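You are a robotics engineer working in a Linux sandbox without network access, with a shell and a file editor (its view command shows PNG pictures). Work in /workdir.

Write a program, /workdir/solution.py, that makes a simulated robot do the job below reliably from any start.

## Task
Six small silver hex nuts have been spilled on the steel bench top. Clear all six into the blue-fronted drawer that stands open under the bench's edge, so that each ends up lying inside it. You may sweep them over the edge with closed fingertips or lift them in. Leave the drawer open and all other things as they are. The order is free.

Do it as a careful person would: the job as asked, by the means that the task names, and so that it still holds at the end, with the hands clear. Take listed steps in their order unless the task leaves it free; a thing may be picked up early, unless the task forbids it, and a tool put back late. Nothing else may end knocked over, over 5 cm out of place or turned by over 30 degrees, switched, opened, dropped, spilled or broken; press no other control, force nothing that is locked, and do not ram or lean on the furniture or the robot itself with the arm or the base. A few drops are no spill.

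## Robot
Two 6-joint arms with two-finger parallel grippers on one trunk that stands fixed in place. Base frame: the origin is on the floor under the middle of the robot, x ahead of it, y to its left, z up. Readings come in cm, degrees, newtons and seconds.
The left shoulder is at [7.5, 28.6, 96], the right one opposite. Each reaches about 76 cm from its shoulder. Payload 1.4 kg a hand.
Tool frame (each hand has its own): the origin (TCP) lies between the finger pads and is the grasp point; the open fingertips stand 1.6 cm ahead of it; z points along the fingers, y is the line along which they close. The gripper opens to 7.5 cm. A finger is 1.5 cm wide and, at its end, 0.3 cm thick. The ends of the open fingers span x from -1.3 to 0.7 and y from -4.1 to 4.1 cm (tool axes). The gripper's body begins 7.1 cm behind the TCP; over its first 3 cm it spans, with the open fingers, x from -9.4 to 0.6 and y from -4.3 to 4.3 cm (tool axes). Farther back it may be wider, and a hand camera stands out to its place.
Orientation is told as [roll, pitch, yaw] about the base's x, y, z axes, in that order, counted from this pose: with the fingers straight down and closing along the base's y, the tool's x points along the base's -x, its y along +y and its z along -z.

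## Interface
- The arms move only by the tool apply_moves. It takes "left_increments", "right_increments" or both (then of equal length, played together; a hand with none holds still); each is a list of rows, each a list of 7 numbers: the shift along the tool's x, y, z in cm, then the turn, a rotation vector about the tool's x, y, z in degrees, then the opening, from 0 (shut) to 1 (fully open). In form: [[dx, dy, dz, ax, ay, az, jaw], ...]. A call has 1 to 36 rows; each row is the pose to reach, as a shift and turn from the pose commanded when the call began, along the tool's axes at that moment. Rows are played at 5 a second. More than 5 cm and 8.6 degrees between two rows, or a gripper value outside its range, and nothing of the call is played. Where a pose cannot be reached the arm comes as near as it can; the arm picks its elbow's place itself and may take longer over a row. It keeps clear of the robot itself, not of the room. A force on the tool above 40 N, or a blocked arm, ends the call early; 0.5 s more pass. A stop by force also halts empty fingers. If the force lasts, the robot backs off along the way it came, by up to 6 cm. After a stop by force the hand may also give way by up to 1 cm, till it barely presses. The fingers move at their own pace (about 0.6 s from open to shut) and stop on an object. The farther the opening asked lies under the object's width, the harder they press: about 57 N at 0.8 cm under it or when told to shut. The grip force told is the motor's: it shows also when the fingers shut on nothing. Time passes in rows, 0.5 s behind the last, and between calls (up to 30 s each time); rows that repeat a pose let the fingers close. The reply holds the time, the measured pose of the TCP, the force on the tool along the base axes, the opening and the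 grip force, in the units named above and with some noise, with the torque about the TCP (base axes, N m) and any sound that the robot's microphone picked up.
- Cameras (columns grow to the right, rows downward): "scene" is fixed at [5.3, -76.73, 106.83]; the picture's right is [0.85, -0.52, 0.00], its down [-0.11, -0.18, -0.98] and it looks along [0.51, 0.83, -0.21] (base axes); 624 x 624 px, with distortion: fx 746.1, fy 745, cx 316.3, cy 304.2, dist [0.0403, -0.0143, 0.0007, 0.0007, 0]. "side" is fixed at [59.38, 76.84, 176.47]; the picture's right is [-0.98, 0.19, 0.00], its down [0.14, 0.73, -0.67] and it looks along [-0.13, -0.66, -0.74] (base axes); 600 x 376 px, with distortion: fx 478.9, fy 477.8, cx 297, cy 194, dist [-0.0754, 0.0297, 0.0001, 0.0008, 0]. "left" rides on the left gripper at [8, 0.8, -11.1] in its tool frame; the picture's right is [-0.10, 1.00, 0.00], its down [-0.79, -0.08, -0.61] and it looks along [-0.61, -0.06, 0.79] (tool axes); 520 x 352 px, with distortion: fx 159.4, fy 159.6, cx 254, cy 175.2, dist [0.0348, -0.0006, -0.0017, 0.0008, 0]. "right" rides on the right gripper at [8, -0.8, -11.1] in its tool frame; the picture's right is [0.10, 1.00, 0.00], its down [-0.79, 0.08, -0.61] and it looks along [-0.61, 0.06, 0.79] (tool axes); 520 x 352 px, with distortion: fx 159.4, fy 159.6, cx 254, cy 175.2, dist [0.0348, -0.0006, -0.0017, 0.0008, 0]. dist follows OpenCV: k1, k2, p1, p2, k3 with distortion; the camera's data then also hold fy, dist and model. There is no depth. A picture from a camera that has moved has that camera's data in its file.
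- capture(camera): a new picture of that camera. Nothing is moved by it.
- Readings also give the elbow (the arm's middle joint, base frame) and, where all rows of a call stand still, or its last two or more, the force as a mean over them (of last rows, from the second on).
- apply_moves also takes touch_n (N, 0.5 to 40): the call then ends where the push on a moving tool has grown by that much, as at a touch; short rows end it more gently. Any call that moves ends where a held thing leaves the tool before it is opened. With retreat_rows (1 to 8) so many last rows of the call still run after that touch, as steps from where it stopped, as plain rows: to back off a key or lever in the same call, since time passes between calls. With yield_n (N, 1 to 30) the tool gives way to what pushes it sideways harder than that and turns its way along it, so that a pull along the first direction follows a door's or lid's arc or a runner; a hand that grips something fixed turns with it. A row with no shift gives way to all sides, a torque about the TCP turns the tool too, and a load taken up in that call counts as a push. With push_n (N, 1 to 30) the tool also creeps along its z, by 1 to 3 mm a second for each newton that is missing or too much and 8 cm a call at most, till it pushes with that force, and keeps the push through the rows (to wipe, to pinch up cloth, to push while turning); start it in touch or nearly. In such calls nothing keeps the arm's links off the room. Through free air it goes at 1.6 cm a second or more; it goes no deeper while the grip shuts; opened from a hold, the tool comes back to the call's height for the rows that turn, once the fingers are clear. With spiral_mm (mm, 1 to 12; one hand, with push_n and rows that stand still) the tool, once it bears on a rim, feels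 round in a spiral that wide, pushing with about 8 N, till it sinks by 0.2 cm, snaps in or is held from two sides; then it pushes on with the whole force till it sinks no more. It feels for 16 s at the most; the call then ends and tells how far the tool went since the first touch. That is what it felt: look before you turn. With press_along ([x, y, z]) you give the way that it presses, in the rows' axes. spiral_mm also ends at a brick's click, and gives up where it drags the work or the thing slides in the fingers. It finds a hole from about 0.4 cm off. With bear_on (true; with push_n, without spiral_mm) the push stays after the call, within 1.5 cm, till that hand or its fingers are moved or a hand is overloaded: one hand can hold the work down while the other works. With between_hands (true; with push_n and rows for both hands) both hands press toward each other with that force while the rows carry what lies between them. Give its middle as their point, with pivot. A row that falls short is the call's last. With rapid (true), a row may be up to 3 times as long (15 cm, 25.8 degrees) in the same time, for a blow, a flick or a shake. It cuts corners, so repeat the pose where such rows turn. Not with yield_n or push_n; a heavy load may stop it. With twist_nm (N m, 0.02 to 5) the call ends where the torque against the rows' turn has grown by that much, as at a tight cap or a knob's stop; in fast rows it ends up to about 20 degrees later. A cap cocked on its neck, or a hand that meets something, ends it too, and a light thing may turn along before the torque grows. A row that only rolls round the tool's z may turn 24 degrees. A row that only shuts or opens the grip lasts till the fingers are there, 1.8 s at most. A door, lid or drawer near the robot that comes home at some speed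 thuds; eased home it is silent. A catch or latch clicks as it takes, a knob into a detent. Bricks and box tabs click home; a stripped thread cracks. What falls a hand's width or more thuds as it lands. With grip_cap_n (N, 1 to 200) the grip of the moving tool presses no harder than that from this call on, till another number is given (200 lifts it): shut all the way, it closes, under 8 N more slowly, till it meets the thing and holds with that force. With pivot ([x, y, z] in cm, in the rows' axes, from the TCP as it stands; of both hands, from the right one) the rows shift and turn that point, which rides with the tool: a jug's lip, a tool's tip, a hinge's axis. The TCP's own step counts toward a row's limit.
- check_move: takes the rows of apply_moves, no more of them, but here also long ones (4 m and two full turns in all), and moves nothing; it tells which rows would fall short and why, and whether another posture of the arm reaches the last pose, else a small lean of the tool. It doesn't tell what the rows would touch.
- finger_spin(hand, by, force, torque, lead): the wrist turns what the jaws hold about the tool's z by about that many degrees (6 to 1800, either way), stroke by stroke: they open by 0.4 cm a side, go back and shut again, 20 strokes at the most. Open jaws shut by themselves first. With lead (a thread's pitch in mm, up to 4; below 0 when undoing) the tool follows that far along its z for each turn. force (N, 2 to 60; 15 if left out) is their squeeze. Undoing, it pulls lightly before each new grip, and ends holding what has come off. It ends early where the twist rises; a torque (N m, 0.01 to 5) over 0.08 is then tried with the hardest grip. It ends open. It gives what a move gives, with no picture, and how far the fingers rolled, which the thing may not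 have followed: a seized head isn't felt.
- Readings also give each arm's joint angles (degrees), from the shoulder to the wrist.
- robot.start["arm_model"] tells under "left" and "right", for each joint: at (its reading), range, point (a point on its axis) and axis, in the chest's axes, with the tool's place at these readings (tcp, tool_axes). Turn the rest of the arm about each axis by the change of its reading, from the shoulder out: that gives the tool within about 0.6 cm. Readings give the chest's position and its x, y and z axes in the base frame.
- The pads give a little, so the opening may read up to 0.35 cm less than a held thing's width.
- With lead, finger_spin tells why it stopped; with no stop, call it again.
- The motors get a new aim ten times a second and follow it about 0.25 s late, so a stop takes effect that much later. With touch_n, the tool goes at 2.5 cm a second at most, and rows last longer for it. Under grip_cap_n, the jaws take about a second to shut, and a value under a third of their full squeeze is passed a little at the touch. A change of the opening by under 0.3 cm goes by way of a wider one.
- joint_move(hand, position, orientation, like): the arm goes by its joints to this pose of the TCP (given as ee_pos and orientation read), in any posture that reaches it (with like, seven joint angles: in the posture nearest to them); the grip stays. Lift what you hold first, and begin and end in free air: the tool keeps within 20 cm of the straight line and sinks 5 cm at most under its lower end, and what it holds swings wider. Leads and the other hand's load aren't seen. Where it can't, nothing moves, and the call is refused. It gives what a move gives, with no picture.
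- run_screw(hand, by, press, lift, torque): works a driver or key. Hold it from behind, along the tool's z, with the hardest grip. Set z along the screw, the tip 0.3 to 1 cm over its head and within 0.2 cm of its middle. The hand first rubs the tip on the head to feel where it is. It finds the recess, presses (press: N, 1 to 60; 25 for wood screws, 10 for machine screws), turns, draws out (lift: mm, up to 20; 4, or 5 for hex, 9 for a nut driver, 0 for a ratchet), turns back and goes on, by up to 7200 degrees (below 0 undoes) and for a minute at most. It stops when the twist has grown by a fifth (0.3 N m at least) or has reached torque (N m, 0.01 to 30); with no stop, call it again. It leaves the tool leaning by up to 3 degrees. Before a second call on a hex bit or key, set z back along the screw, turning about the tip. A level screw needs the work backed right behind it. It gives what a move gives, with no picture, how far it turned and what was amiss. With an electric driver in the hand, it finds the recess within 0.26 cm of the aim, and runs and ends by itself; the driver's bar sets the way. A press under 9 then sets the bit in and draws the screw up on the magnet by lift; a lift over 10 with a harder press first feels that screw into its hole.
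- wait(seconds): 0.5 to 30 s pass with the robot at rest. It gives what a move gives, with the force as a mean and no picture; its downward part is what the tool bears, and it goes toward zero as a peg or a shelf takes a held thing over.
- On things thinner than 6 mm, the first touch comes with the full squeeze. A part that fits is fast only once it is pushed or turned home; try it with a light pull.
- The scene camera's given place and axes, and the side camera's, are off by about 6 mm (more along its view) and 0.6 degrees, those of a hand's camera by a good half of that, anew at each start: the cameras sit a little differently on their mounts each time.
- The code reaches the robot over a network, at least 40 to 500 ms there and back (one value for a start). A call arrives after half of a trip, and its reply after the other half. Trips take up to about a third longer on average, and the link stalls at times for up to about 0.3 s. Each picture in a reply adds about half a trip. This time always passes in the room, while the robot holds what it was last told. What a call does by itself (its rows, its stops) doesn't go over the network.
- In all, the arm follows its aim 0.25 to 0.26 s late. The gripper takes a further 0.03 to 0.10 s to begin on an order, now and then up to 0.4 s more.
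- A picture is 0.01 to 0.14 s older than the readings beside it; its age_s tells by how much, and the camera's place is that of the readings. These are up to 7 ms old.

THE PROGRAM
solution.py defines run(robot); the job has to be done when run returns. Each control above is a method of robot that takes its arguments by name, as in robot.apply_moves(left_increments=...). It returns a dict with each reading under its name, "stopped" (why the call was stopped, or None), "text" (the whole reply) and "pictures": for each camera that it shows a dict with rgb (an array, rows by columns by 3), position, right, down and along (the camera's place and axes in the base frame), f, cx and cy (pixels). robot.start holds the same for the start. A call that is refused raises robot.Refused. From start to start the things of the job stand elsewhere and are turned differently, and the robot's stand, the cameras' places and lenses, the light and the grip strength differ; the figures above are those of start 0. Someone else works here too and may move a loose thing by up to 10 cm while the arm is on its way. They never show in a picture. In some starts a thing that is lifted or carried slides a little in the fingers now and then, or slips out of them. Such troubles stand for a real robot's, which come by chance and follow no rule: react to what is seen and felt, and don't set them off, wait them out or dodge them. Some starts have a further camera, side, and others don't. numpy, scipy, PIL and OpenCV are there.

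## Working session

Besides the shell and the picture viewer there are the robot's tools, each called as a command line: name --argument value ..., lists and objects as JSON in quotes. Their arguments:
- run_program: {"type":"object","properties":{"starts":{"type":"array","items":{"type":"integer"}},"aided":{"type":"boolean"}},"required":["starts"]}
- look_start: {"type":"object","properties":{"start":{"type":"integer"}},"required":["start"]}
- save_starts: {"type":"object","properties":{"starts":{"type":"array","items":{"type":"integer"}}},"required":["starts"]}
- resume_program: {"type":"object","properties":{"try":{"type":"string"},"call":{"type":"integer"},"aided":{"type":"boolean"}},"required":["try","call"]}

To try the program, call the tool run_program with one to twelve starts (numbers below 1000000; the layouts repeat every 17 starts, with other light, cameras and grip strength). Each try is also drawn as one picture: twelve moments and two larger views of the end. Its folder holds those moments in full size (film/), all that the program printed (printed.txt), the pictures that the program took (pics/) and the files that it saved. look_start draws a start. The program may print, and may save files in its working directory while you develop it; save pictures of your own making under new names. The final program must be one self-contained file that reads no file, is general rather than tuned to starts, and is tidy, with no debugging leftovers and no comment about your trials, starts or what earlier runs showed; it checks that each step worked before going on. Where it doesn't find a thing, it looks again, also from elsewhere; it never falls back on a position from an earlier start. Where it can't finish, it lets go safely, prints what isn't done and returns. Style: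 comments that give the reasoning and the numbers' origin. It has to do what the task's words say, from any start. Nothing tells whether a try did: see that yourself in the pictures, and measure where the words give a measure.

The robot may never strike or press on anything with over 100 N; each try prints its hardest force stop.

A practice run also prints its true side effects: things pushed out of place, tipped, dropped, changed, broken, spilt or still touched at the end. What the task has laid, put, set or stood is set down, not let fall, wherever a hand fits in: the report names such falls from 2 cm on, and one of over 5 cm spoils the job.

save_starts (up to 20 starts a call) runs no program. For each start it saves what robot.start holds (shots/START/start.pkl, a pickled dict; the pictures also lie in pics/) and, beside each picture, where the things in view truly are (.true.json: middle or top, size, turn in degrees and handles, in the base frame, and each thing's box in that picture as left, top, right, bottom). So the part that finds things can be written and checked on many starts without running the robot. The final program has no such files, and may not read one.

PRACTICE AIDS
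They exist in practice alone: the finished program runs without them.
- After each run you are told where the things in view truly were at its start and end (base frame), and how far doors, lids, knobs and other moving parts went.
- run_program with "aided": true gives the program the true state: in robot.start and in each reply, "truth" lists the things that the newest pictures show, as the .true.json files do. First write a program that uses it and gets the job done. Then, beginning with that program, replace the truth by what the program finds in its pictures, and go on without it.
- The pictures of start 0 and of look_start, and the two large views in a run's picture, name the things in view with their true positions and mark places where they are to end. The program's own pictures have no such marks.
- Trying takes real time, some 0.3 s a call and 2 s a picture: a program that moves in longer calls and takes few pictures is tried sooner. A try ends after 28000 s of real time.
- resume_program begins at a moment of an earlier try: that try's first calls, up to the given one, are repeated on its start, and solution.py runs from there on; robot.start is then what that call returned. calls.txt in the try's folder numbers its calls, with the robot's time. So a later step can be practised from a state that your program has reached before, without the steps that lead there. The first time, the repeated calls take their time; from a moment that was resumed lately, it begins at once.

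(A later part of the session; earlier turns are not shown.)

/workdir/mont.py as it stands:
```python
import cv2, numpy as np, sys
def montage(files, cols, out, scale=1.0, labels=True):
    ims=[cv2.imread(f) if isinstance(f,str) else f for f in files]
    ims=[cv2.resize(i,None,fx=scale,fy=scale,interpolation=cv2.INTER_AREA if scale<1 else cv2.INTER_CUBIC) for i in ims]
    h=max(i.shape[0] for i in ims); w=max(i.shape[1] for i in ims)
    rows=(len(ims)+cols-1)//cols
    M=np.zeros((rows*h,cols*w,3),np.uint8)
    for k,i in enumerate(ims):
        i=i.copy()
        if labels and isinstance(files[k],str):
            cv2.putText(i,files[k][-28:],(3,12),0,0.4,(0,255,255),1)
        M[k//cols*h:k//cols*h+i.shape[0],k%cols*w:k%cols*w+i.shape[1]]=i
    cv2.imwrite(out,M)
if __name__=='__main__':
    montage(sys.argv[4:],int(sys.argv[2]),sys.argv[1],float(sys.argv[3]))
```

View /workdir/v/a.png

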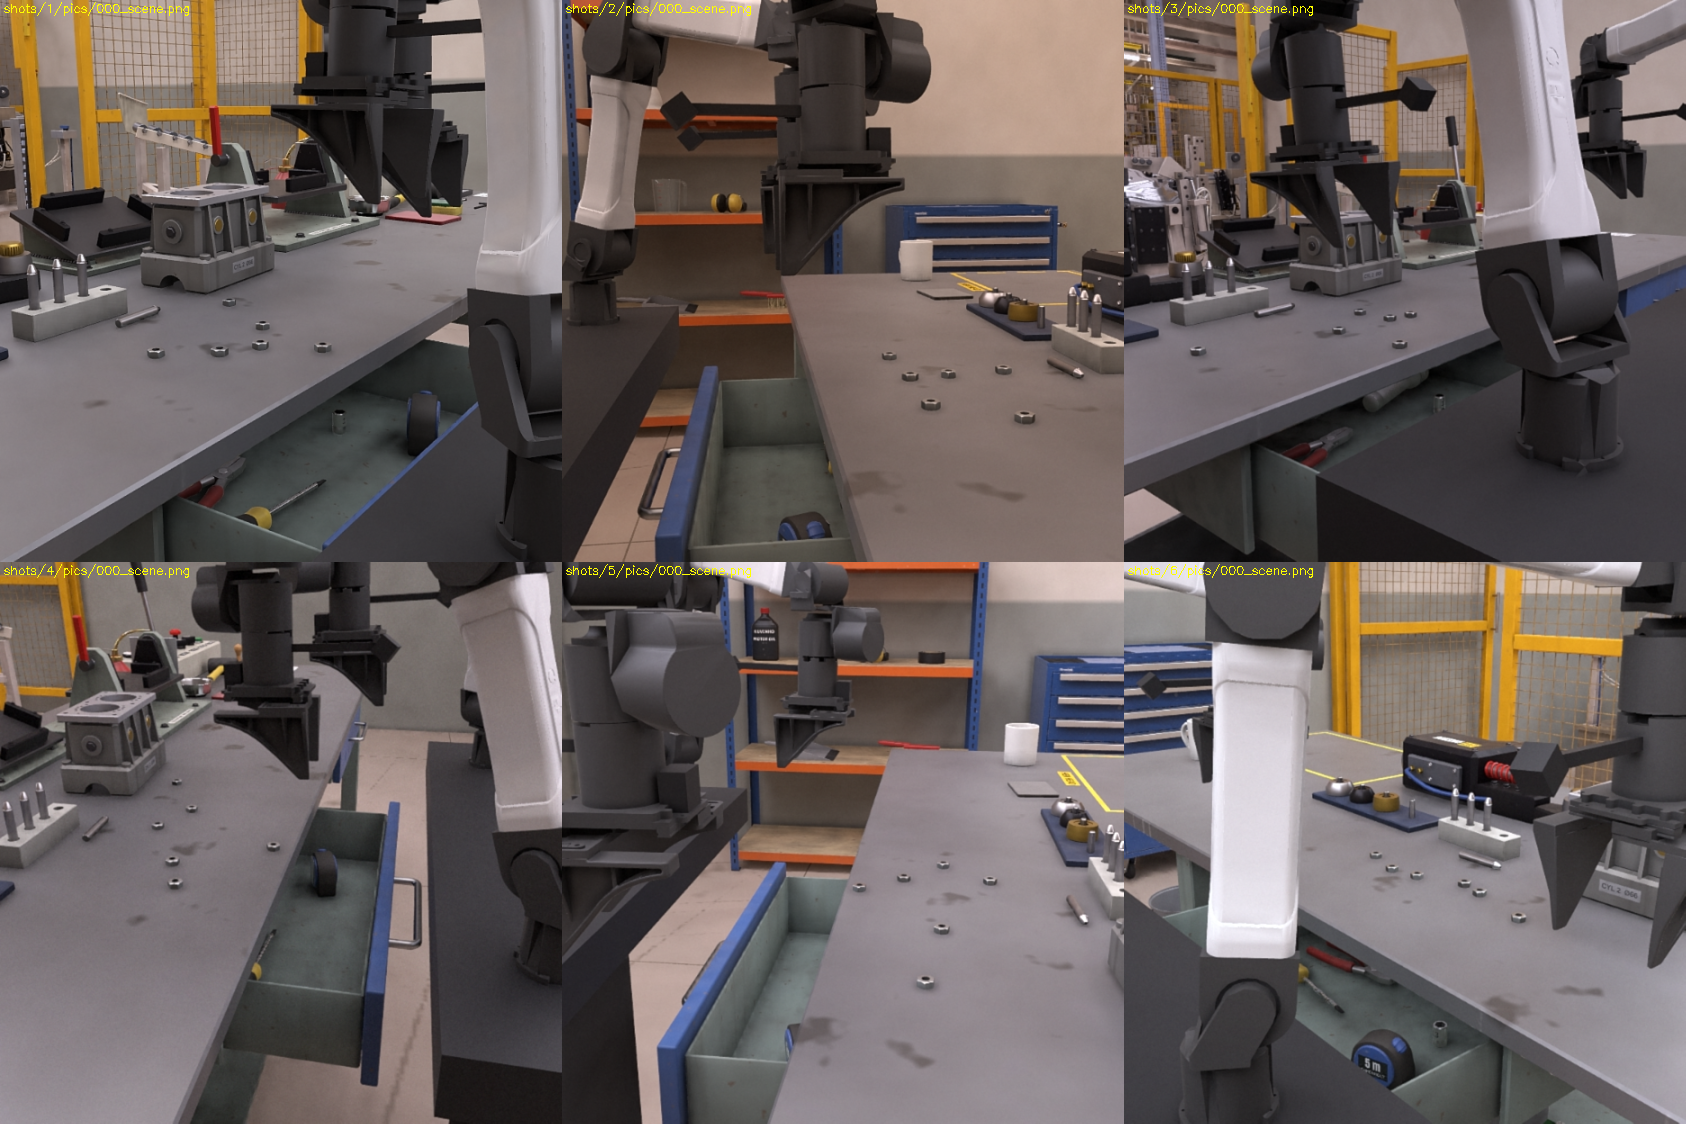

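View /workdir/v/b.png

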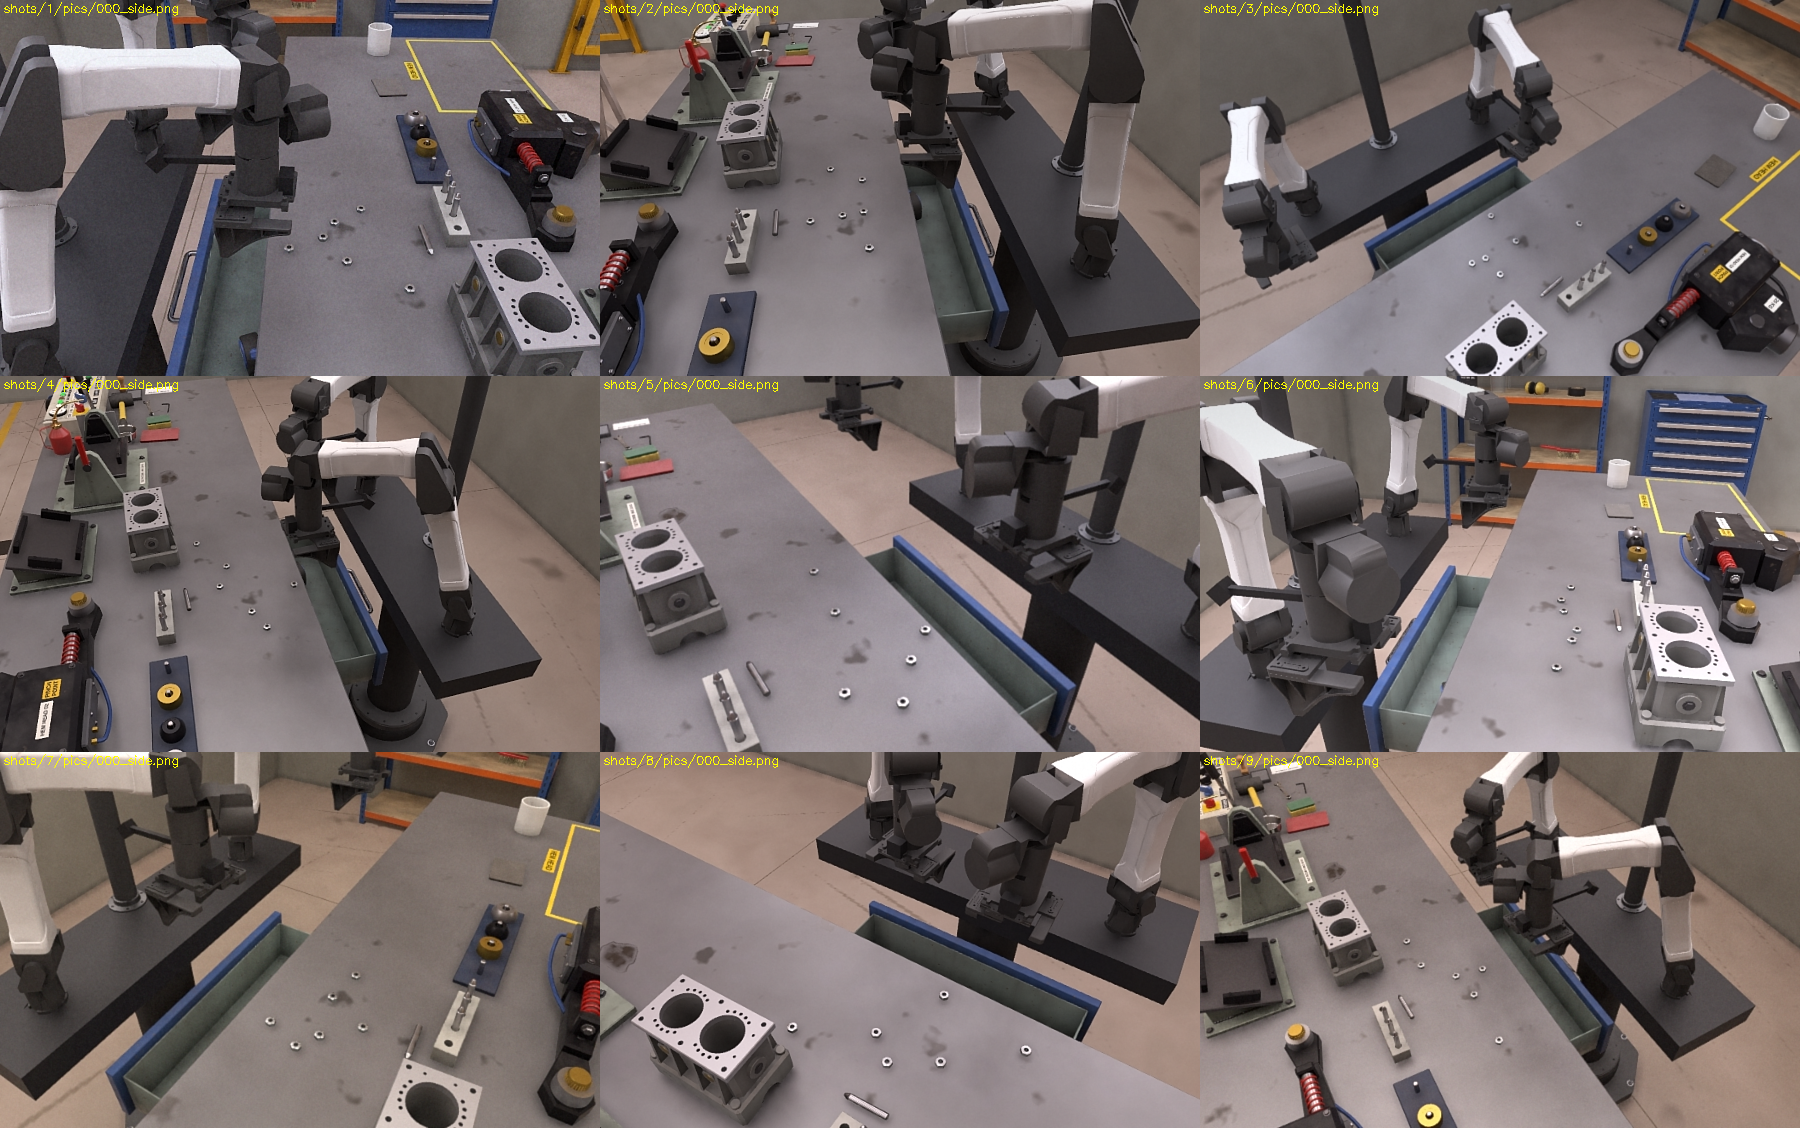

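View /workdir/v/c.png

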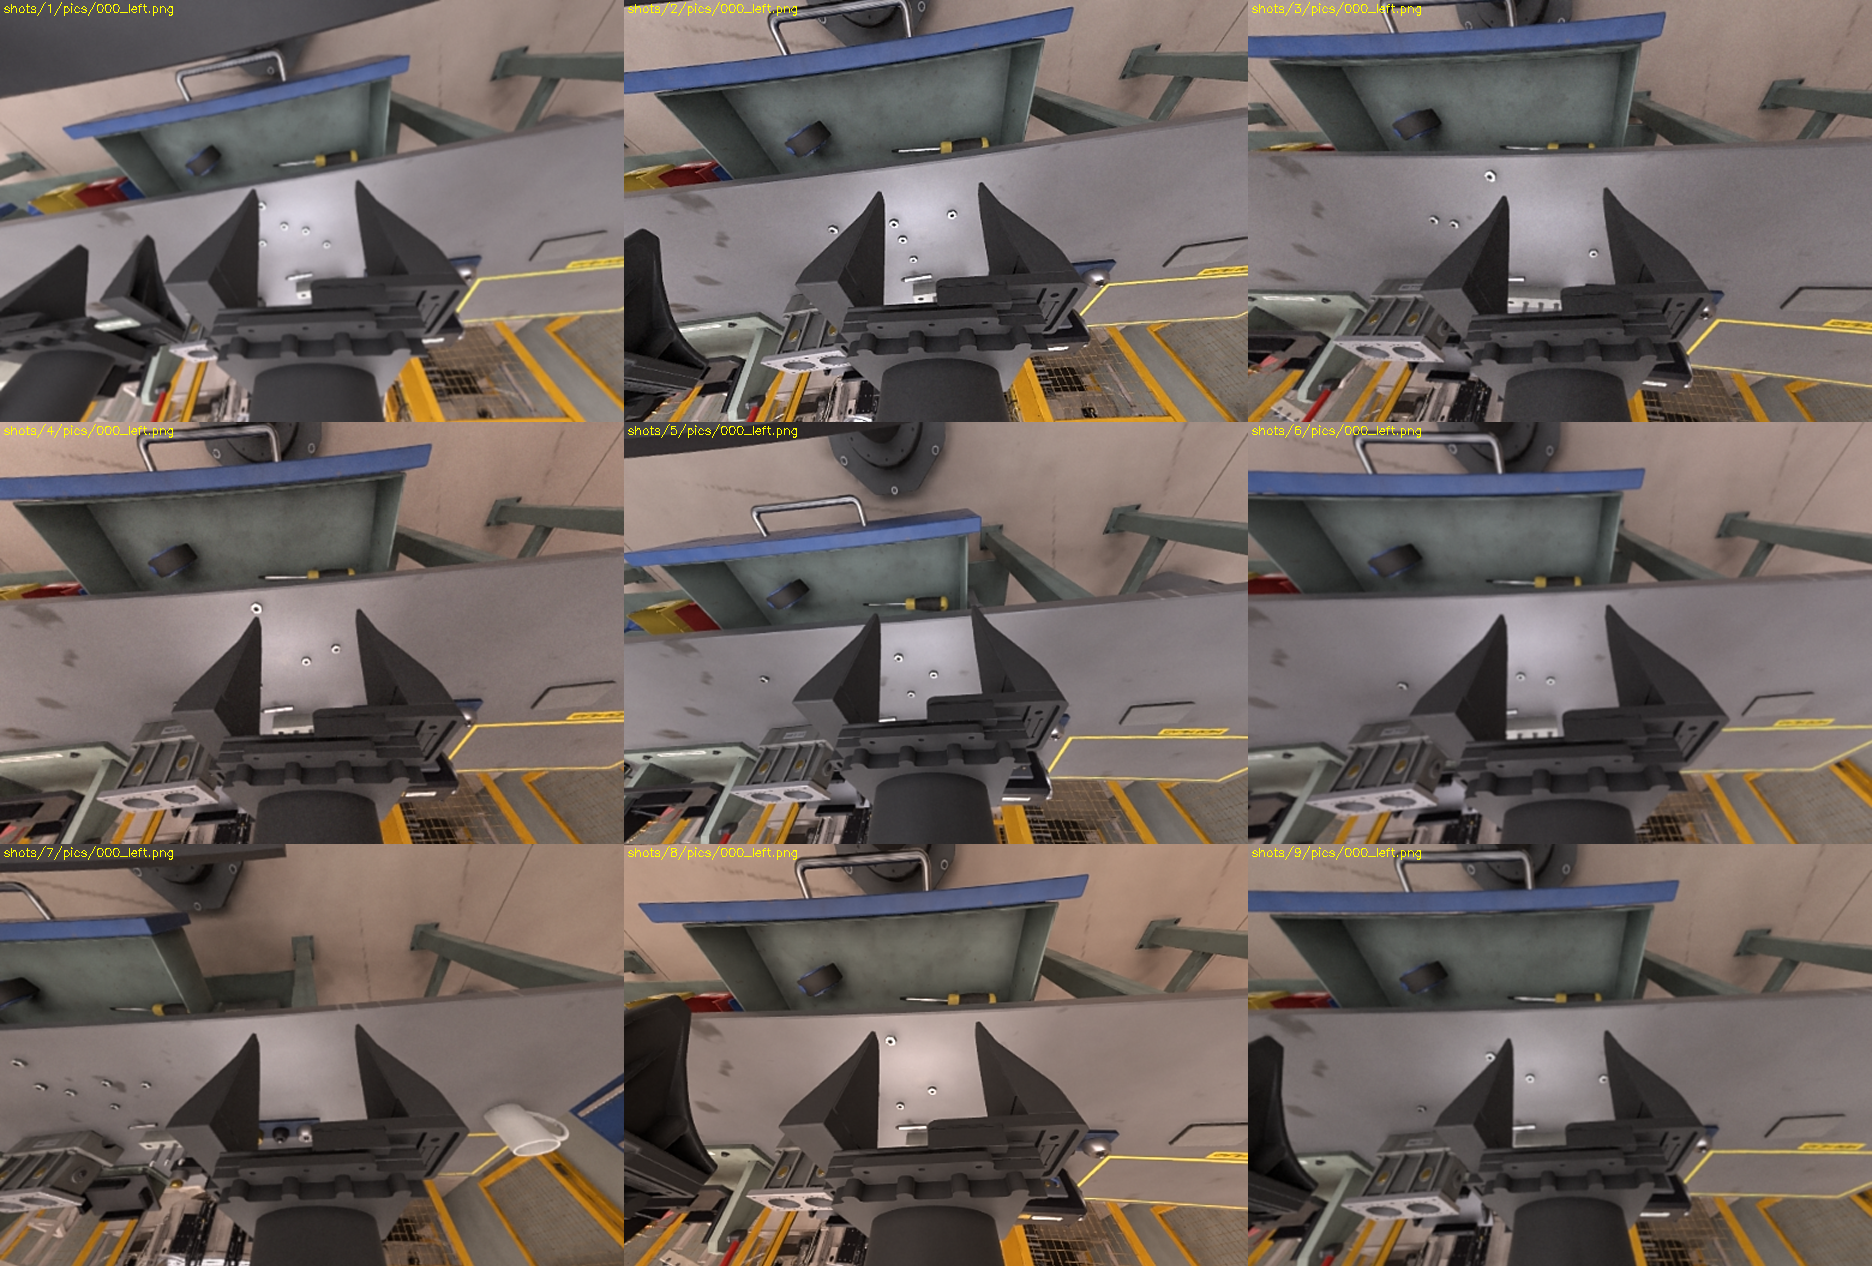

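```bash
cd /workdir && cat > lib.py <<'E'
import pickle, json, glob, sys, numpy as np, cv2
from scipy.spatial.transform import Rotation as Rot
from scipy.optimize import least_squares
np.set_printoptions(precision=2,suppress=True,linewidth=160)
def load(s): return pickle.load(open(f'shots/{s}/start.pkl','rb'))
def truth(s,c): return json.load(open(f'shots/{s}/pics/000_{c}.true.json'))['things']
def K(p): return np.array([[p['f'],0,p['cx']],[0,p.get('fy',p['f']),p['cy']],[0,0,1.]])
def Rc(p): return np.array([p['right'],p['down'],p['along']],float).T
def proj(p,X,R=None,t=None):
    R=Rc(p) if R is None else R; t=np.array(p['position']) if t is None else t
    Y=(np.atleast_2d(X)-t)@R
    u,_=cv2.projectPoints(Y.astype(float),np.zeros(3),np.zeros(3),K(p),np.array(p.get('dist',[0]*5),float))
    return u[:,0]
def ray(p,uv,R=None):
    R=Rc(p) if R is None else R
    n=cv2.undistortPoints(np.array(uv,float).reshape(-1,1,2),K(p),np.array(p.get('dist',[0]*5),float))[:,0]
    return np.c_[n,np.ones(len(n))]@R.T
def onz(p,uv,z,R=None,t=None):
    t=np.array(p['position']) if t is None else t
    d=ray(p,uv,R); return t+d*((z-t[2])/d[:,2])[:,None]
def corners(t):
    s=np.array(t['size'])/2; R=Rot.from_euler('z',t['yaw'],degrees=True).as_matrix()
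    c=np.array([[a,b,d] for a in(-1,1) for b in(-1,1) for d in(-1,1)])*s
    return c@R.T+t['centre']
E
cat > g1.py <<'E'
from lib import *
for s in range(17):
    st=load(s)
    for c in ['left','right','scene','side']:
        p=st['pictures'][c]
        T=[t for t in truth(s,c) if 'box' in t and t['name'] in('nut','socket','tape measure','locating pin','flat screwdriver')]
        if c in('scene','side'): T=[t for t in T if t['name']=='nut']
        if len(T)<3: continue
        X=np.array([t['centre'] for t in T]); U=np.array([[(t['box'][0]+t['box'][2])/2,(t['box'][1]+t['box'][3])/2] for t in T])
        piv=np.array(st[c+'_ee_pos']) if c in('left','right') else p['position']
        def f(x):
            dR=Rot.from_rotvec(x[:3],degrees=True).as_matrix()
            return np.r_[(proj(p,X,dR@Rc(p),piv+dR@(p['position']-piv)+x[3:])-U).ravel(),x[3:]*0.7]
        r=least_squares(f,np.zeros(6),loss='soft_l1')
        print(s,c,len(T),r.x,np.abs(r.fun).max().round(1), 'raw err',(onz(p,U,82.4)-X)[[t['name']=='nut' for t in T]].mean(0)[:2])
E
python3 g1.py
```

```text
0 left 5 [-3.4  -4.4   1.44 -0.87 -0.92 -1.1 ] 1.4 raw err [-0.86  1.33]
0 right 8 [-1.38  4.   -3.9   0.14 -0.55  0.78] 1.1 raw err [2.34 3.66]
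0 scene 6 [ 0.6   0.17 -0.29  0.2  -0.52 -0.17] 0.4 raw err [-1.25 -0.65]
0 side 6 [-0.04 -0.16  0.13  0.28 -0.12 -0.04] 0.7 raw err [-0.72  0.21]
1 left 8 [ 1.36 -1.42 -4.1   0.22  0.38 -0.4 ] 2.1 raw err [-0.23  0.62]
1 right 7 [-2.81  0.86 -3.78 -0.28  0.01 -0.03] 0.8 raw err [0.56 2.75]
1 scene 6 [ 0.48 -0.08  0.39 -0.01  0.66 -0.17] 0.5 raw err [ 0.78 -2.96]
1 side 6 [-0.45  0.42  0.23 -0.04 -0.15 -0.07] 0.4 raw err [0.84 1.29]
2 left 8 [ 1.15 -2.37 -2.23  0.63  0.77 -0.5 ] 1.7 raw err [-1.03 -0.41]
2 right 8 [-4.07  1.58  1.4   0.78  0.35  0.93] 3.4 raw err [0.48 0.97]
2 scene 6 [ 0.18  0.26  0.17 -0.4  -0.58 -0.3 ] 0.5 raw err [0.88 0.94]
2 side 6 [ 0.21  0.25 -0.05  0.19 -0.7  -0.05] 0.5 raw err [0.15 0.09]
3 left 10 [-4.52  0.46  2.54 -0.79  0.19 -0.34] 6.1 raw err [0.14 1.02]
3 right 12 [1.   5.31 0.02 0.77 1.22 0.54] 3.5 raw err [ 1.43 -0.95]
3 scene 6 [ 0.19  0.11 -0.26  0.16  0.01 -0.74] 0.5 raw err [ 2.99 -2.7 ]
3 side 6 [-0.21  0.22 -0.44  0.15 -0.02 -0.07] 0.5 raw err [-0.12  0.01]
4 left 6 [ 1.99  1.76  1.33  0.14  0.67 -0.48] 2.5 raw err [ 1.19 -1.69]
4 right 7 [-0.61  3.35  0.31 -0.03 -0.53 -0.2 ] 0.9 raw err [3.35 1.55]
4 scene 6 [ 0.16 -0.07 -0.66  0.02  0.39  0.25] 0.5 raw err [ 0.81 -0.01]
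4 side 6 [-0.3   0.27 -0.22 -0.01  0.2  -0.01] 0.4 raw err [0.8  0.76]
5 left 6 [-1.03  0.77 -0.87 -0.    0.67  0.1 ] 0.6 raw err [0.45 0.08]
5 right 7 [ 0.22 -1.82 -0.07 -0.42  0.38  0.26] 1.4 raw err [-1.71 -2.71]
5 scene 6 [-0.19 -0.58 -0.5  -0.26 -0.    0.34] 0.5 raw err [-0.94  0.08]
5 side 6 [ 0.21 -0.34 -0.21  0.02  0.48 -0.24] 0.5 raw err [-0.44 -1.32]
6 left 6 [ 2.34  1.65  3.68  0.94  0.7  -0.71] 8.8 raw err [ 1.12 -4.49]
6 right 12 [-1.61  1.76 -0.72  0.94  0.58  1.63] 3.3 raw err [-0.43  0.94]
6 scene 6 [-0.5   0.11 -0.03  0.05 -0.51  0.23] 0.4 raw err [0.97 1.98]
6 side 6 [-0.21 -0.56 -0.02  0.03 -0.17 -0.06] 0.4 raw err [-0.62  0.97]
7 left 8 [-0.7  -1.46  0.67  1.19  0.13 -0.63] 3.7 raw err [-2.63  0.62]
7 right 7 [-2.35 -0.18 -2.74  0.28 -0.48  0.13] 0.5 raw err [-0.6   2.49]
7 scene 6 [ 0.02 -0.1  -0.   -0.76  0.22 -0.47] 0.5 raw err [1.42 0.6 ]
7 side 6 [-0.16  0.13  0.5  -0.18  0.23 -0.18] 0.4 raw err [0.69 0.39]
8 left 6 [-2.71 -0.62  2.44  0.38  0.32 -0.54] 0.8 raw err [-0.77 -0.4 ]
8 right 7 [-0.85  0.82 -2.46  0.17 -0.61 -0.26] 3.6 raw err [0.56 2.55]
8 scene 6 [-0.43 -0.06  0.19 -0.07  0.14  0.05] 0.5 raw err [-1.29  1.86]
8 side 6 [ 0.05 -0.04 -0.32 -0.42 -0.38 -0.74] 0.5 raw err [ 0.05 -0.15]
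9 left 7 [ 0.5   0.81  3.39 -0.39  0.19  0.19] 3.7 raw err [ 0.3  -1.75]
9 right 6 [ 0.03  1.37  0.56 -0.1  -0.35 -0.88] 6.8 raw err [2.47 0.73]
9 scene 6 [ 0.07 -0.21 -0.39  0.03  0.85  0.02] 0.6 raw err [ 0.25 -0.47]
9 side 6 [ 0.11  0.08  0.11 -0.07 -0.23 -0.16] 0.3 raw err [-0.  -0.1]
10 left 7 [-0.69 -3.65  0.12  0.22  0.4  -0.05] 0.3 raw err [-2.57 -0.09]
10 right 6 [-3.63 -0.88  7.11  0.42 -0.01  0.22] 0.4 raw err [ 1.03 -1.01]
10 scene 6 [ 0.4   0.06  0.45 -0.26 -0.08 -0.82] 0.6 raw err [1.12 0.15]
10 side 6 [ 0.32  0.2   0.11 -0.16  0.2  -0.05] 0.3 raw err [ 0.73 -1.26]
11 left 9 [ 3.42 -0.63  2.2   0.54  1.1  -0.88] 0.9 raw err [ 0.02 -3.69]
11 right 7 [-0.48 -1.49 -0.13 -0.17 -0.05 -0.23] 2.3 raw err [-0.38  0.25]
11 scene 6 [ 0.22 -0.33 -0.13 -0.18 -0.35 -0.16] 0.4 raw err [0.32 0.19]
11 side 6 [ 0.06 -0.57 -0.05 -0.04  0.06  0.21] 0.4 raw err [-0.64 -0.26]
12 left 7 [-1.63  0.11 -4.19  0.26  0.13 -0.75] 2.2 raw err [1.12 1.23]
12 right 8 [-4.17  0.92 -0.4  -0.26 -0.88  0.27] 2.0 raw err [1.09 2.76]
12 scene 6 [ 0.43 -0.15  0.    0.14  0.17  0.16] 0.2 raw err [-0.07 -2.01]
12 side 6 [ 0.36 -0.07  0.34 -0.03  0.92 -0.62] 0.6 raw err [ 0.21 -1.06]
13 left 7 [-2.44  1.15  1.86  0.29  1.39  0.04] 2.7 raw err [-0.1  -1.02]
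13 right 12 [ 1.28  0.65  1.52  1.43 -0.38  0.46] 4.3 raw err [-1.39 -3.31]
13 scene 6 [-0.58 -0.01  0.21  0.08  1.   -0.5 ] 0.7 raw err [0.32 3.65]
13 side 6 [-0.16 -0.6   0.11  0.13 -0.13  0.47] 0.4 raw err [-0.9   0.53]
14 left 6 [ 0.87  0.77  2.61  0.16  0.76 -0.56] 0.9 raw err [ 0.85 -2.59]
14 right 8 [ 1.4  -2.27 -0.03  0.81  0.02 -0.  ] 2.1 raw err [-3.61 -3.28]
14 scene 6 [-0.18  0.53  0.27  0.14 -0.36 -0.3 ] 0.6 raw err [0.52 1.67]
14 side 6 [-0.15  0.13  0.01  0.13 -0.07 -0.02] 0.3 raw err [0.06 0.38]
15 left 7 [-0.61 -1.62  0.86  0.12  0.21 -0.11] 1.6 raw err [-1.1  -0.09]
15 right 8 [-0.26 -2.33 -0.2  -0.31  0.8  -0.08] 6.1 raw err [-0.84 -0.79]
15 scene 6 [-0.04 -0.33 -0.62  0.02 -0.35 -0.51] 0.4 raw err [0.92 0.62]
15 side 6 [ 0.05 -0.1   0.21  0.    0.12  0.21] 0.6 raw err [ 0.18 -0.34]
16 left 6 [-0.78 -2.92 -3.02  0.44  0.09 -0.65] 1.7 raw err [-1.27  0.93]
16 right 6 [ 0.1   0.79 -0.1  -0.34 -0.13  0.04] 3.9 raw err [1.02 0.23]
16 scene 6 [-0.37 -0.64 -0.59  0.1  -0.39 -0.24] 0.4 raw err [-1.29  2.3 ]
16 side 6 [ 0.11 -0.36 -0.09 -0.14 -0.12 -0.38] 0.6 raw err [-0.67  0.11]
```

```bash
cd /workdir && cat > g2.py <<'E'
from lib import *
from mont import montage
ims=[]
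for s,c in [(2,'scene'),(4,'scene'),(5,'side'),(12,'scene')]:
    st=load(s); p=st['pictures'][c]
    d=[t for cc in st['pictures'] for t in truth(s,cc) if t['name']=='left bench drawer' and 'centre' in t][0]['centre']
    ox,oy=d[0]-35.6,d[1]
    im=cv2.resize(p['rgb'][:,:,::-1],None,fx=1.5,fy=1.5,interpolation=cv2.INTER_CUBIC)
    def line(a,b,col):
        P=np.linspace(a,b,30)+[ox,oy,0]; u=(proj(p,P)+.5)*1.5-.5
        cv2.polylines(im,[np.round(u).astype(np.int32)],False,col,1)
    line([35,-40,82],[35,40,82],(0,255,0))
    line([22.5,-27,78],[22.5,27,78],(0,0,255));line([24.5,-27,78],[24.5,27,78],(0,0,255))
    for y in(-25,25):
        line([25,y,66.4],[45,y,66.4],(0,255,255)); line([25,y,66.4],[25,y,76],(0,255,255)); line([25,y,76],[45,y,76],(0,255,255))
    ims.append(im)
montage(ims,2,'v/a.png')
E
python3 g2.py
```

```text
(no output)
```

View /workdir/v/a.png

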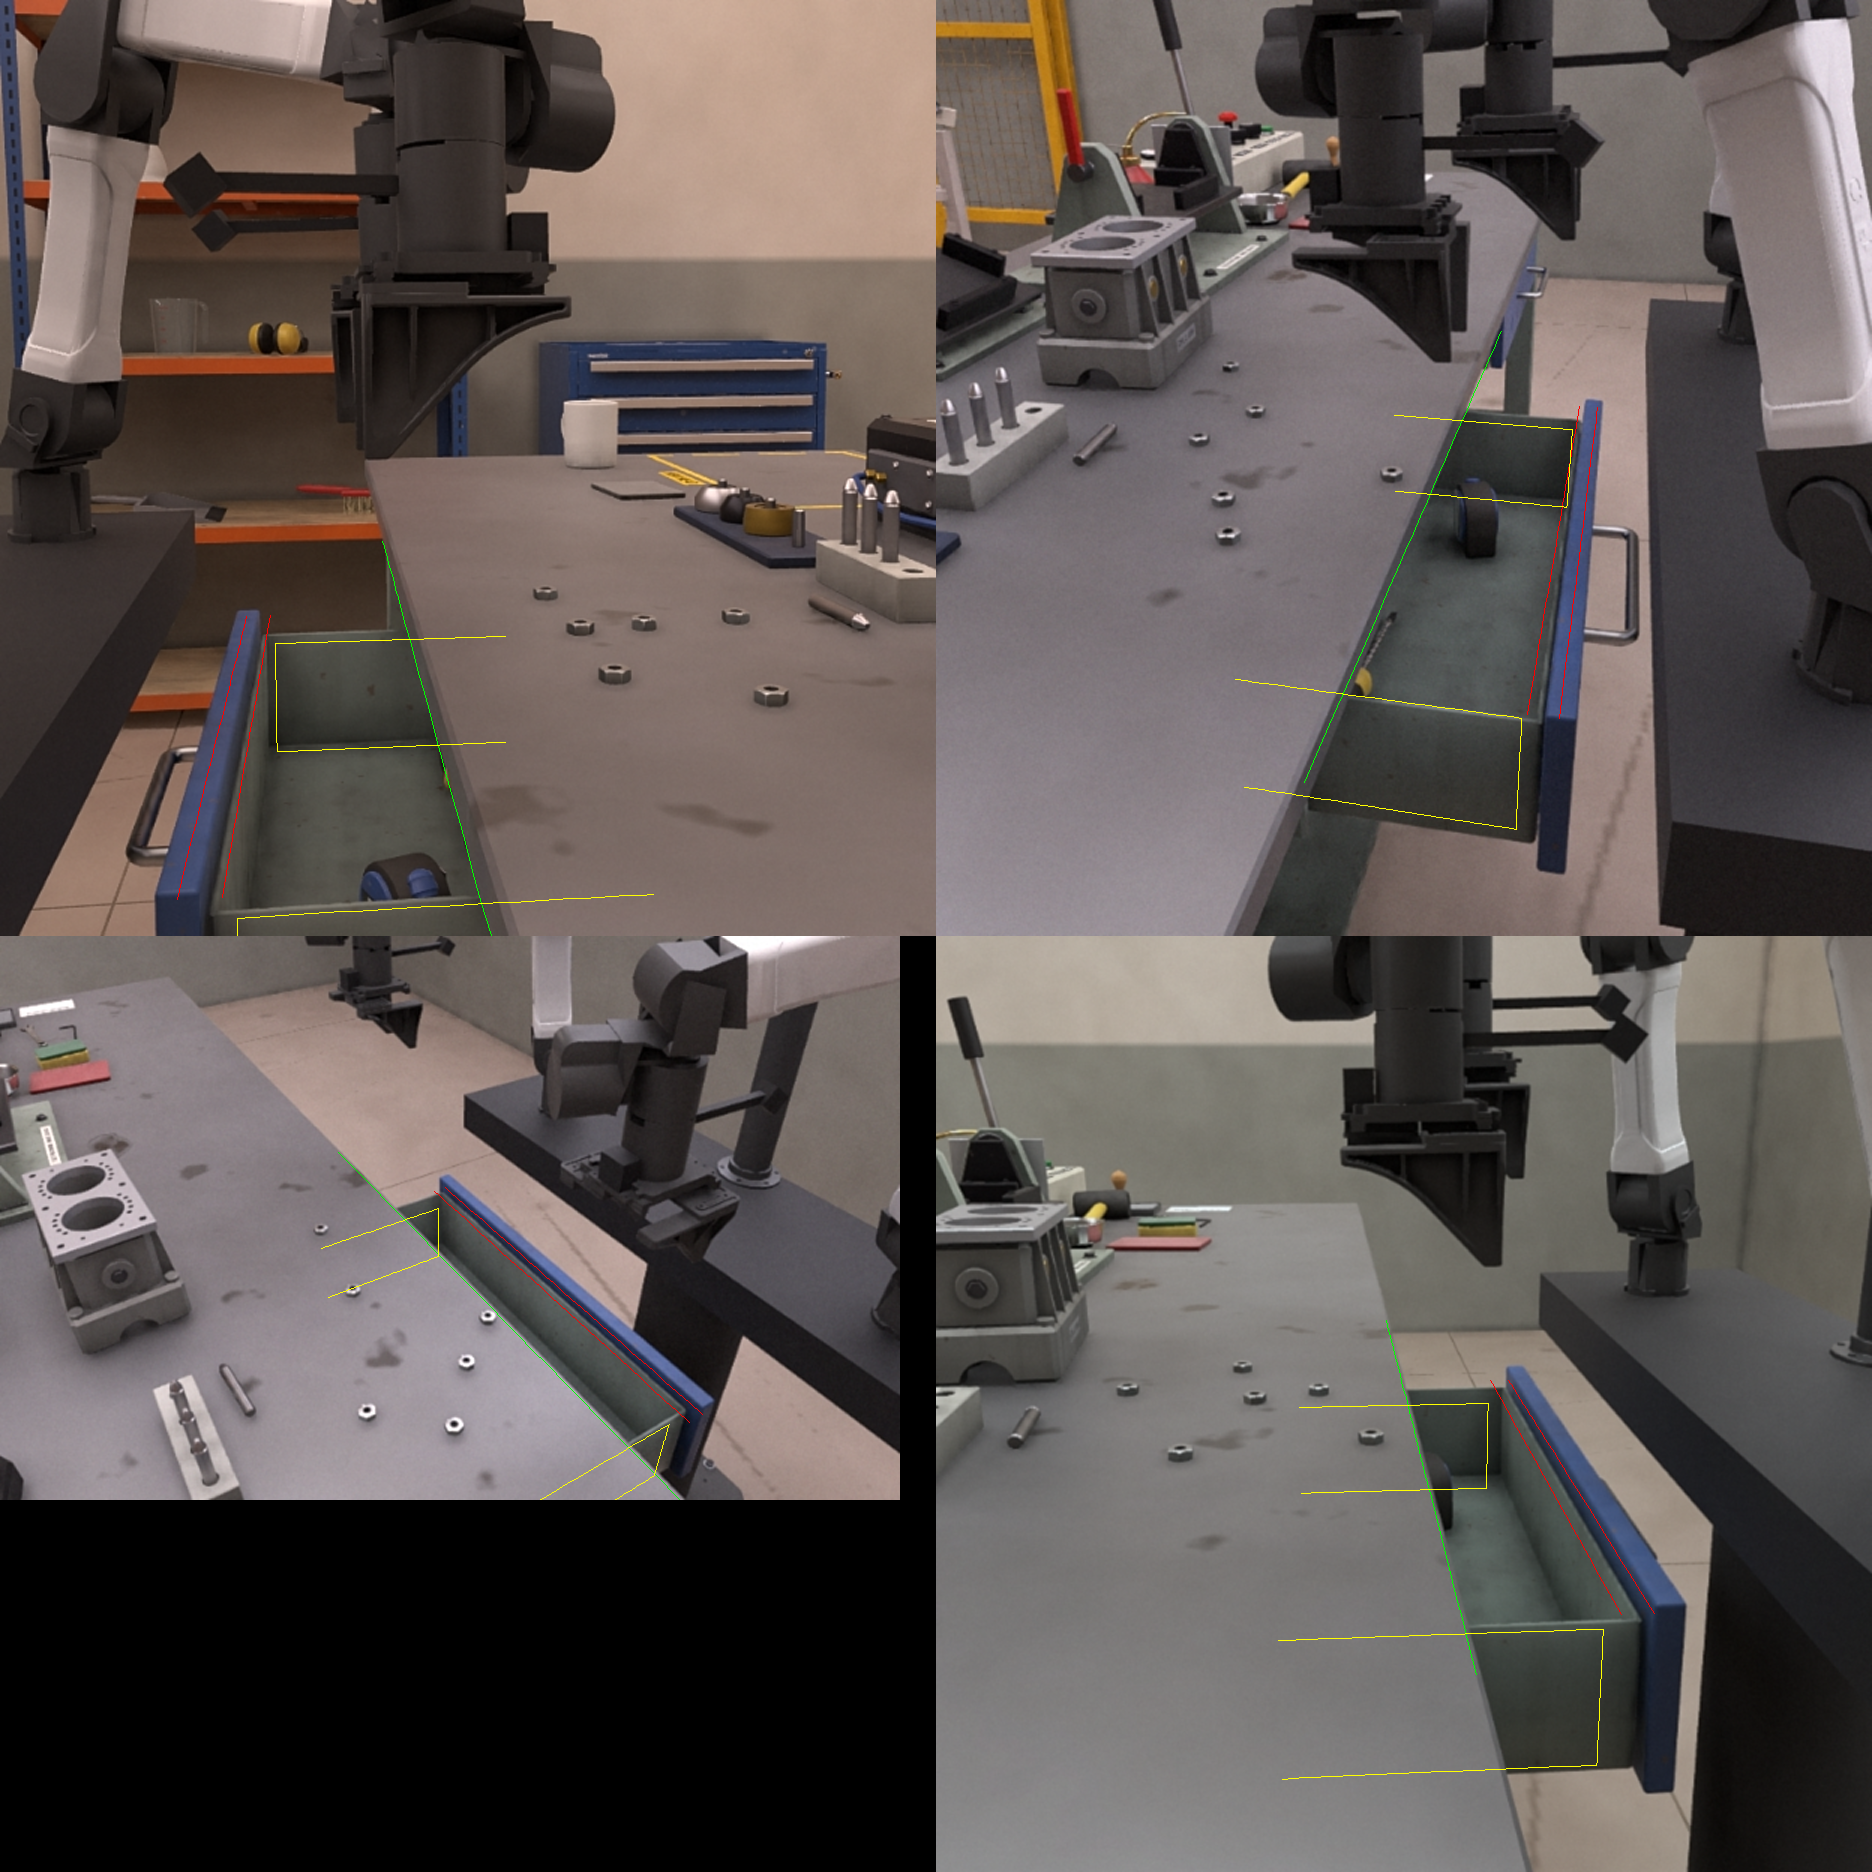

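```bash
cd /workdir && cat > exp_base.py <<'E'
import numpy as np, pickle, cv2, time
from scipy.spatial.transform import Rotation as Rot
np.set_printoptions(precision=2,suppress=True,linewidth=160)
DOWN=np.diag([-1.,1,-1])
def ori(r,p,y): return Rot.from_euler('xyz',[r,p,y],degrees=True).as_matrix()@DOWN
class B:
    def __init__(s,robot):
        s.r=robot; s.last=robot.start; s.jaw={'left':1,'right':1}; s.log=[]
    def pose(s,h): return np.array(s.last[h+'_ee_pos']),ori(*s.last[h+'_orientation'])
    def move(s,h,P,R=None,jaw=None,step=3,hold=0,verbose=False,**kw):
        p,r=s.pose(h)
        if jaw is not None: s.jaw[h]=jaw
        d=r.T@(np.array(P)-p); w=Rot.from_matrix(r.T@R).as_rotvec(degrees=True) if R is not None else np.zeros(3)
        n=int(min(36-hold,max(1,np.ceil(np.linalg.norm(d)/step),np.ceil(np.linalg.norm(w)/6))))
        rows=[list(map(float,np.r_[d*k/n,w*k/n,s.jaw[h]])) for k in list(range(1,n+1))+[n]*hold]
        s.last=s.r.apply_moves(**{h+'_increments':rows},**kw)
        L=s.last
        print(h,'t',L['clock'],'aim',np.array(P),'got',L[h+'_ee_pos'],L[h+'_orientation'],'F',L[h+'_wrist_force'],'w',L[h+'_gripper_width'],'stop',L['stopped'],list(L['pictures']),{k:v for k,v in L.items() if 'sound' in k or 'hear' in k})
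        if verbose: print(L['text'],list(L))
        return L
    def rel(s,h,d,**kw): return s.move(h,s.pose(h)[0]+d,**kw)
    def cap(s,c):
        L=s.r.capture(camera=c); s.log.append(L); pickle.dump(s.log,open('log.pkl','wb')); return L
E
cat exp_base.py > solution.py; cat >> solution.py <<'E'
def run(robot):
    b=B(robot)
    b.move('left',[30,30,104],ori(0,0,0),jaw=0,verbose=True)
    h='right'
    b.move(h,[45,-8,100],ori(0,0,0),jaw=0)
    L=b.cap(h); print(L['text'],list(L))
    b.move(h,[58,-8,98],ori(0,-25,0)); b.cap(h)
    b.move(h,[59,-9.6,88],ori(0,-20,0)); b.cap(h)
    b.move(h,[59,-9.6,86],ori(0,-20,0))
    b.move(h,[59,-9.6,81.5],step=.3,touch_n=4,verbose=True); b.cap(h); b.cap('scene')
    for k in range(4):
        b.rel(h,[0,0,-.15],hold=2)
    for k in range(10):
        b.rel(h,[0,0,.15],hold=2)
    for k in range(10):
        b.rel(h,[0,0,-.15],hold=2)
    b.rel(h,[0,0,.5],hold=2)
    for k in range(8):
        b.rel(h,[-3,0,0],step=1,verbose=k>5); L=b.cap(h)
        print([t['centre'] for t in L['truth'] if t['name']=='nut'])
E
```

```text
(no output)
```

run_program --starts '[0]' --aided true

```text
start 0: the program ran to its end; ended at 73 s after 52 calls; force stops 2, the hardest at 40 N; side effects: none; picture: runs/002_start0/film.png
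truly, at the start (base frame, cm): nut middle [64.1, -14.6, 82.4], turned 67.0 degrees; left bench drawer top [50.0, -5.0, 66.4], turned -90.0 degrees; nut middle [63.3, -26.8, 82.4], turned 128.0 degrees; nut middle [53.4, -16.4, 82.4], turned 39.0 degrees; nut middle [56.7, -9.6, 82.4], turned -60.0 degrees; nut middle [47.2, 5.3, 82.4], turned 145.0 degrees; nut middle [51.7, 9.6, 82.4], turned 152.0 degrees; left bench drawer middle [40.6, -5.0, 70.0], slid to 16.0 (shut 0.0, open 38.0); tape measure middle [38.0, -19.0, 69.7], turned -70.0 degrees; flat screwdriver middle [44.0, 7.0, 67.9], turned -93.0 degrees; pliers middle [52.2, 6.8, 67.2], turned -85.0 degrees; socket middle [49.0, -17.0, 67.8], turned -90.0 degrees
truly, at the end (base frame, cm): nut middle [64.1, -14.6, 82.4], turned 67.0 degrees; left bench drawer top [50.0, -5.0, 66.4], turned -90.0 degrees; nut middle [63.3, -26.8, 82.4], turned 128.0 degrees; nut middle [53.4, -16.4, 82.4], turned 39.0 degrees; nut middle [61.3, -15.7, 82.4], turned -66.0 degrees; nut middle [47.2, 5.3, 82.4], turned 145.0 degrees; nut middle [51.7, 9.6, 82.4], turned 152.0 degrees; tape measure middle [38.0, -19.0, 69.7], turned -70.0 degrees; left bench drawer middle [40.6, -5.0, 70.0], slid to 16.0 (shut 0.0, open 38.0); socket middle [49.0, -17.0, 67.8], turned -90.0 degrees; flat screwdriver middle [44.0, 7.0, 67.9], turned -93.0 degrees; pliers middle [52.2, 6.8, 67.2], turned -85.0 degrees; locating pin middle [70.4, -2.5, 82.6], turned -176.0 degrees
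truly, parts that move: left bench drawer slides from 0 (shut) to 380 (open) mm: 160 at the start, 160 to 160 on the way, 160 at the end
2, -12.2, 1.7]
right_wrist_force: [6.2, 3.6, -0.2]
right_ft_torque: [-0.02, 0.01, 0.07]
right_gripper_width: 0.0
right_grip_force: 0.0
right_joint angles: [34.3, 21.2, 0.0, 111.6, 39.1, 100.1, 32.3]
right_elbow: [15.5, -23.52, 120.61]
right joints allow a turn about the tool's z of: [80.0, -160.0]
chest position: [0.02, 0.01, 96.0]
chest axes: [[1.0, 0.0, 0.0], [0.0, 1.0, 0.0], [0.0, 0.0, 1.0]]
stops so far: 2, the hardest at 40 N ['stopped', 'text', 'clock', 'left_ee_pos', 'left_orientation', 'left_wrist_force', 'left_ft_torque', 'left_gripper_width', 'left_grip_force', 'left_joint angles', 'left_elbow', 'right_ee_pos', 'right_orientation', 'right_wrist_force', 'right_ft_torque', 'right_gripper_width', 'right_grip_force', 'right_joint angles', 'right_elbow', "right joints allow a turn about the tool's z of", 'chest position', 'chest axes', 'stops so far', 'truth', 'pictures']
[[64.1, -14.6, 82.4], [63.3, -26.8, 82.4], [53.4, -16.4, 82.4], [61.3, -15.7, 82.4], [47.2, 5.3, 82.4], [51.7, 9.6, 82.4]]
right t 72.4 aim [ 30.87 -11.76  83.93] got [30.79, -11.57, 83.89] [-3.8, -12.0, 1.7] F [3.9, 4.7, -0.5] w 0.0 stop None [] {}
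clock: 72.4
left_ee_pos: [29.74, 28.5, 103.15]
left_orientation: [0.8, 0.2, 0.3]
left_wrist_force: [0.3, 0.3, -0.1]
left_ft_torque: [0.03, 0.04, 0.0]
left_gripper_width: 0.0
left_grip_force: 44.2
left_joint angles: [3.4, 3.3, 0.0, 89.5, 87.5, 90.8, 3.7]
left_elbow: [9.5, 29.81, 122.39]
right_ee_pos: [30.79, -11.57, 83.89]
right_orientation: [-3.8, -12.0, 1.7]
right_wrist_force: [3.9, 4.7, -0.5]
right_ft_torque: [-0.02, 0.07, 0.02]
right_gripper_width: 0.0
right_grip_force: 0.1
right_joint angles: [37.4, 16.6, 0.0, 117.9, 37.9, 100.1, 35.5]
right_elbow: [13.58, -24.22, 121.3]
right joints allow a turn about the tool's z of: [80.0, -160.0]
chest position: [0.02, 0.01, 96.0]
chest axes: [[1.0, 0.0, 0.0], [0.0, 1.0, 0.0], [0.0, 0.0, 1.0]]
stops so far: 2, the hardest at 40 N ['stopped', 'text', 'clock', 'left_ee_pos', 'left_orientation', 'left_wrist_force', 'left_ft_torque', 'left_gripper_width', 'left_grip_force', 'left_joint angles', 'left_elbow', 'right_ee_pos', 'right_orientation', 'right_wrist_force', 'right_ft_torque', 'right_gripper_width', 'right_grip_force', 'right_joint angles', 'right_elbow', "right joints allow a turn about the tool's z of", 'chest position', 'chest axes', 'stops so far', 'truth', 'pictures']
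[[64.1, -14.6, 82.4], [63.3, -26.8, 82.4], [53.4, -16.4, 82.4], [61.3, -15.7, 82.4], [47.2, 5.3, 82.4], [51.7, 9.6, 82.4]]
```

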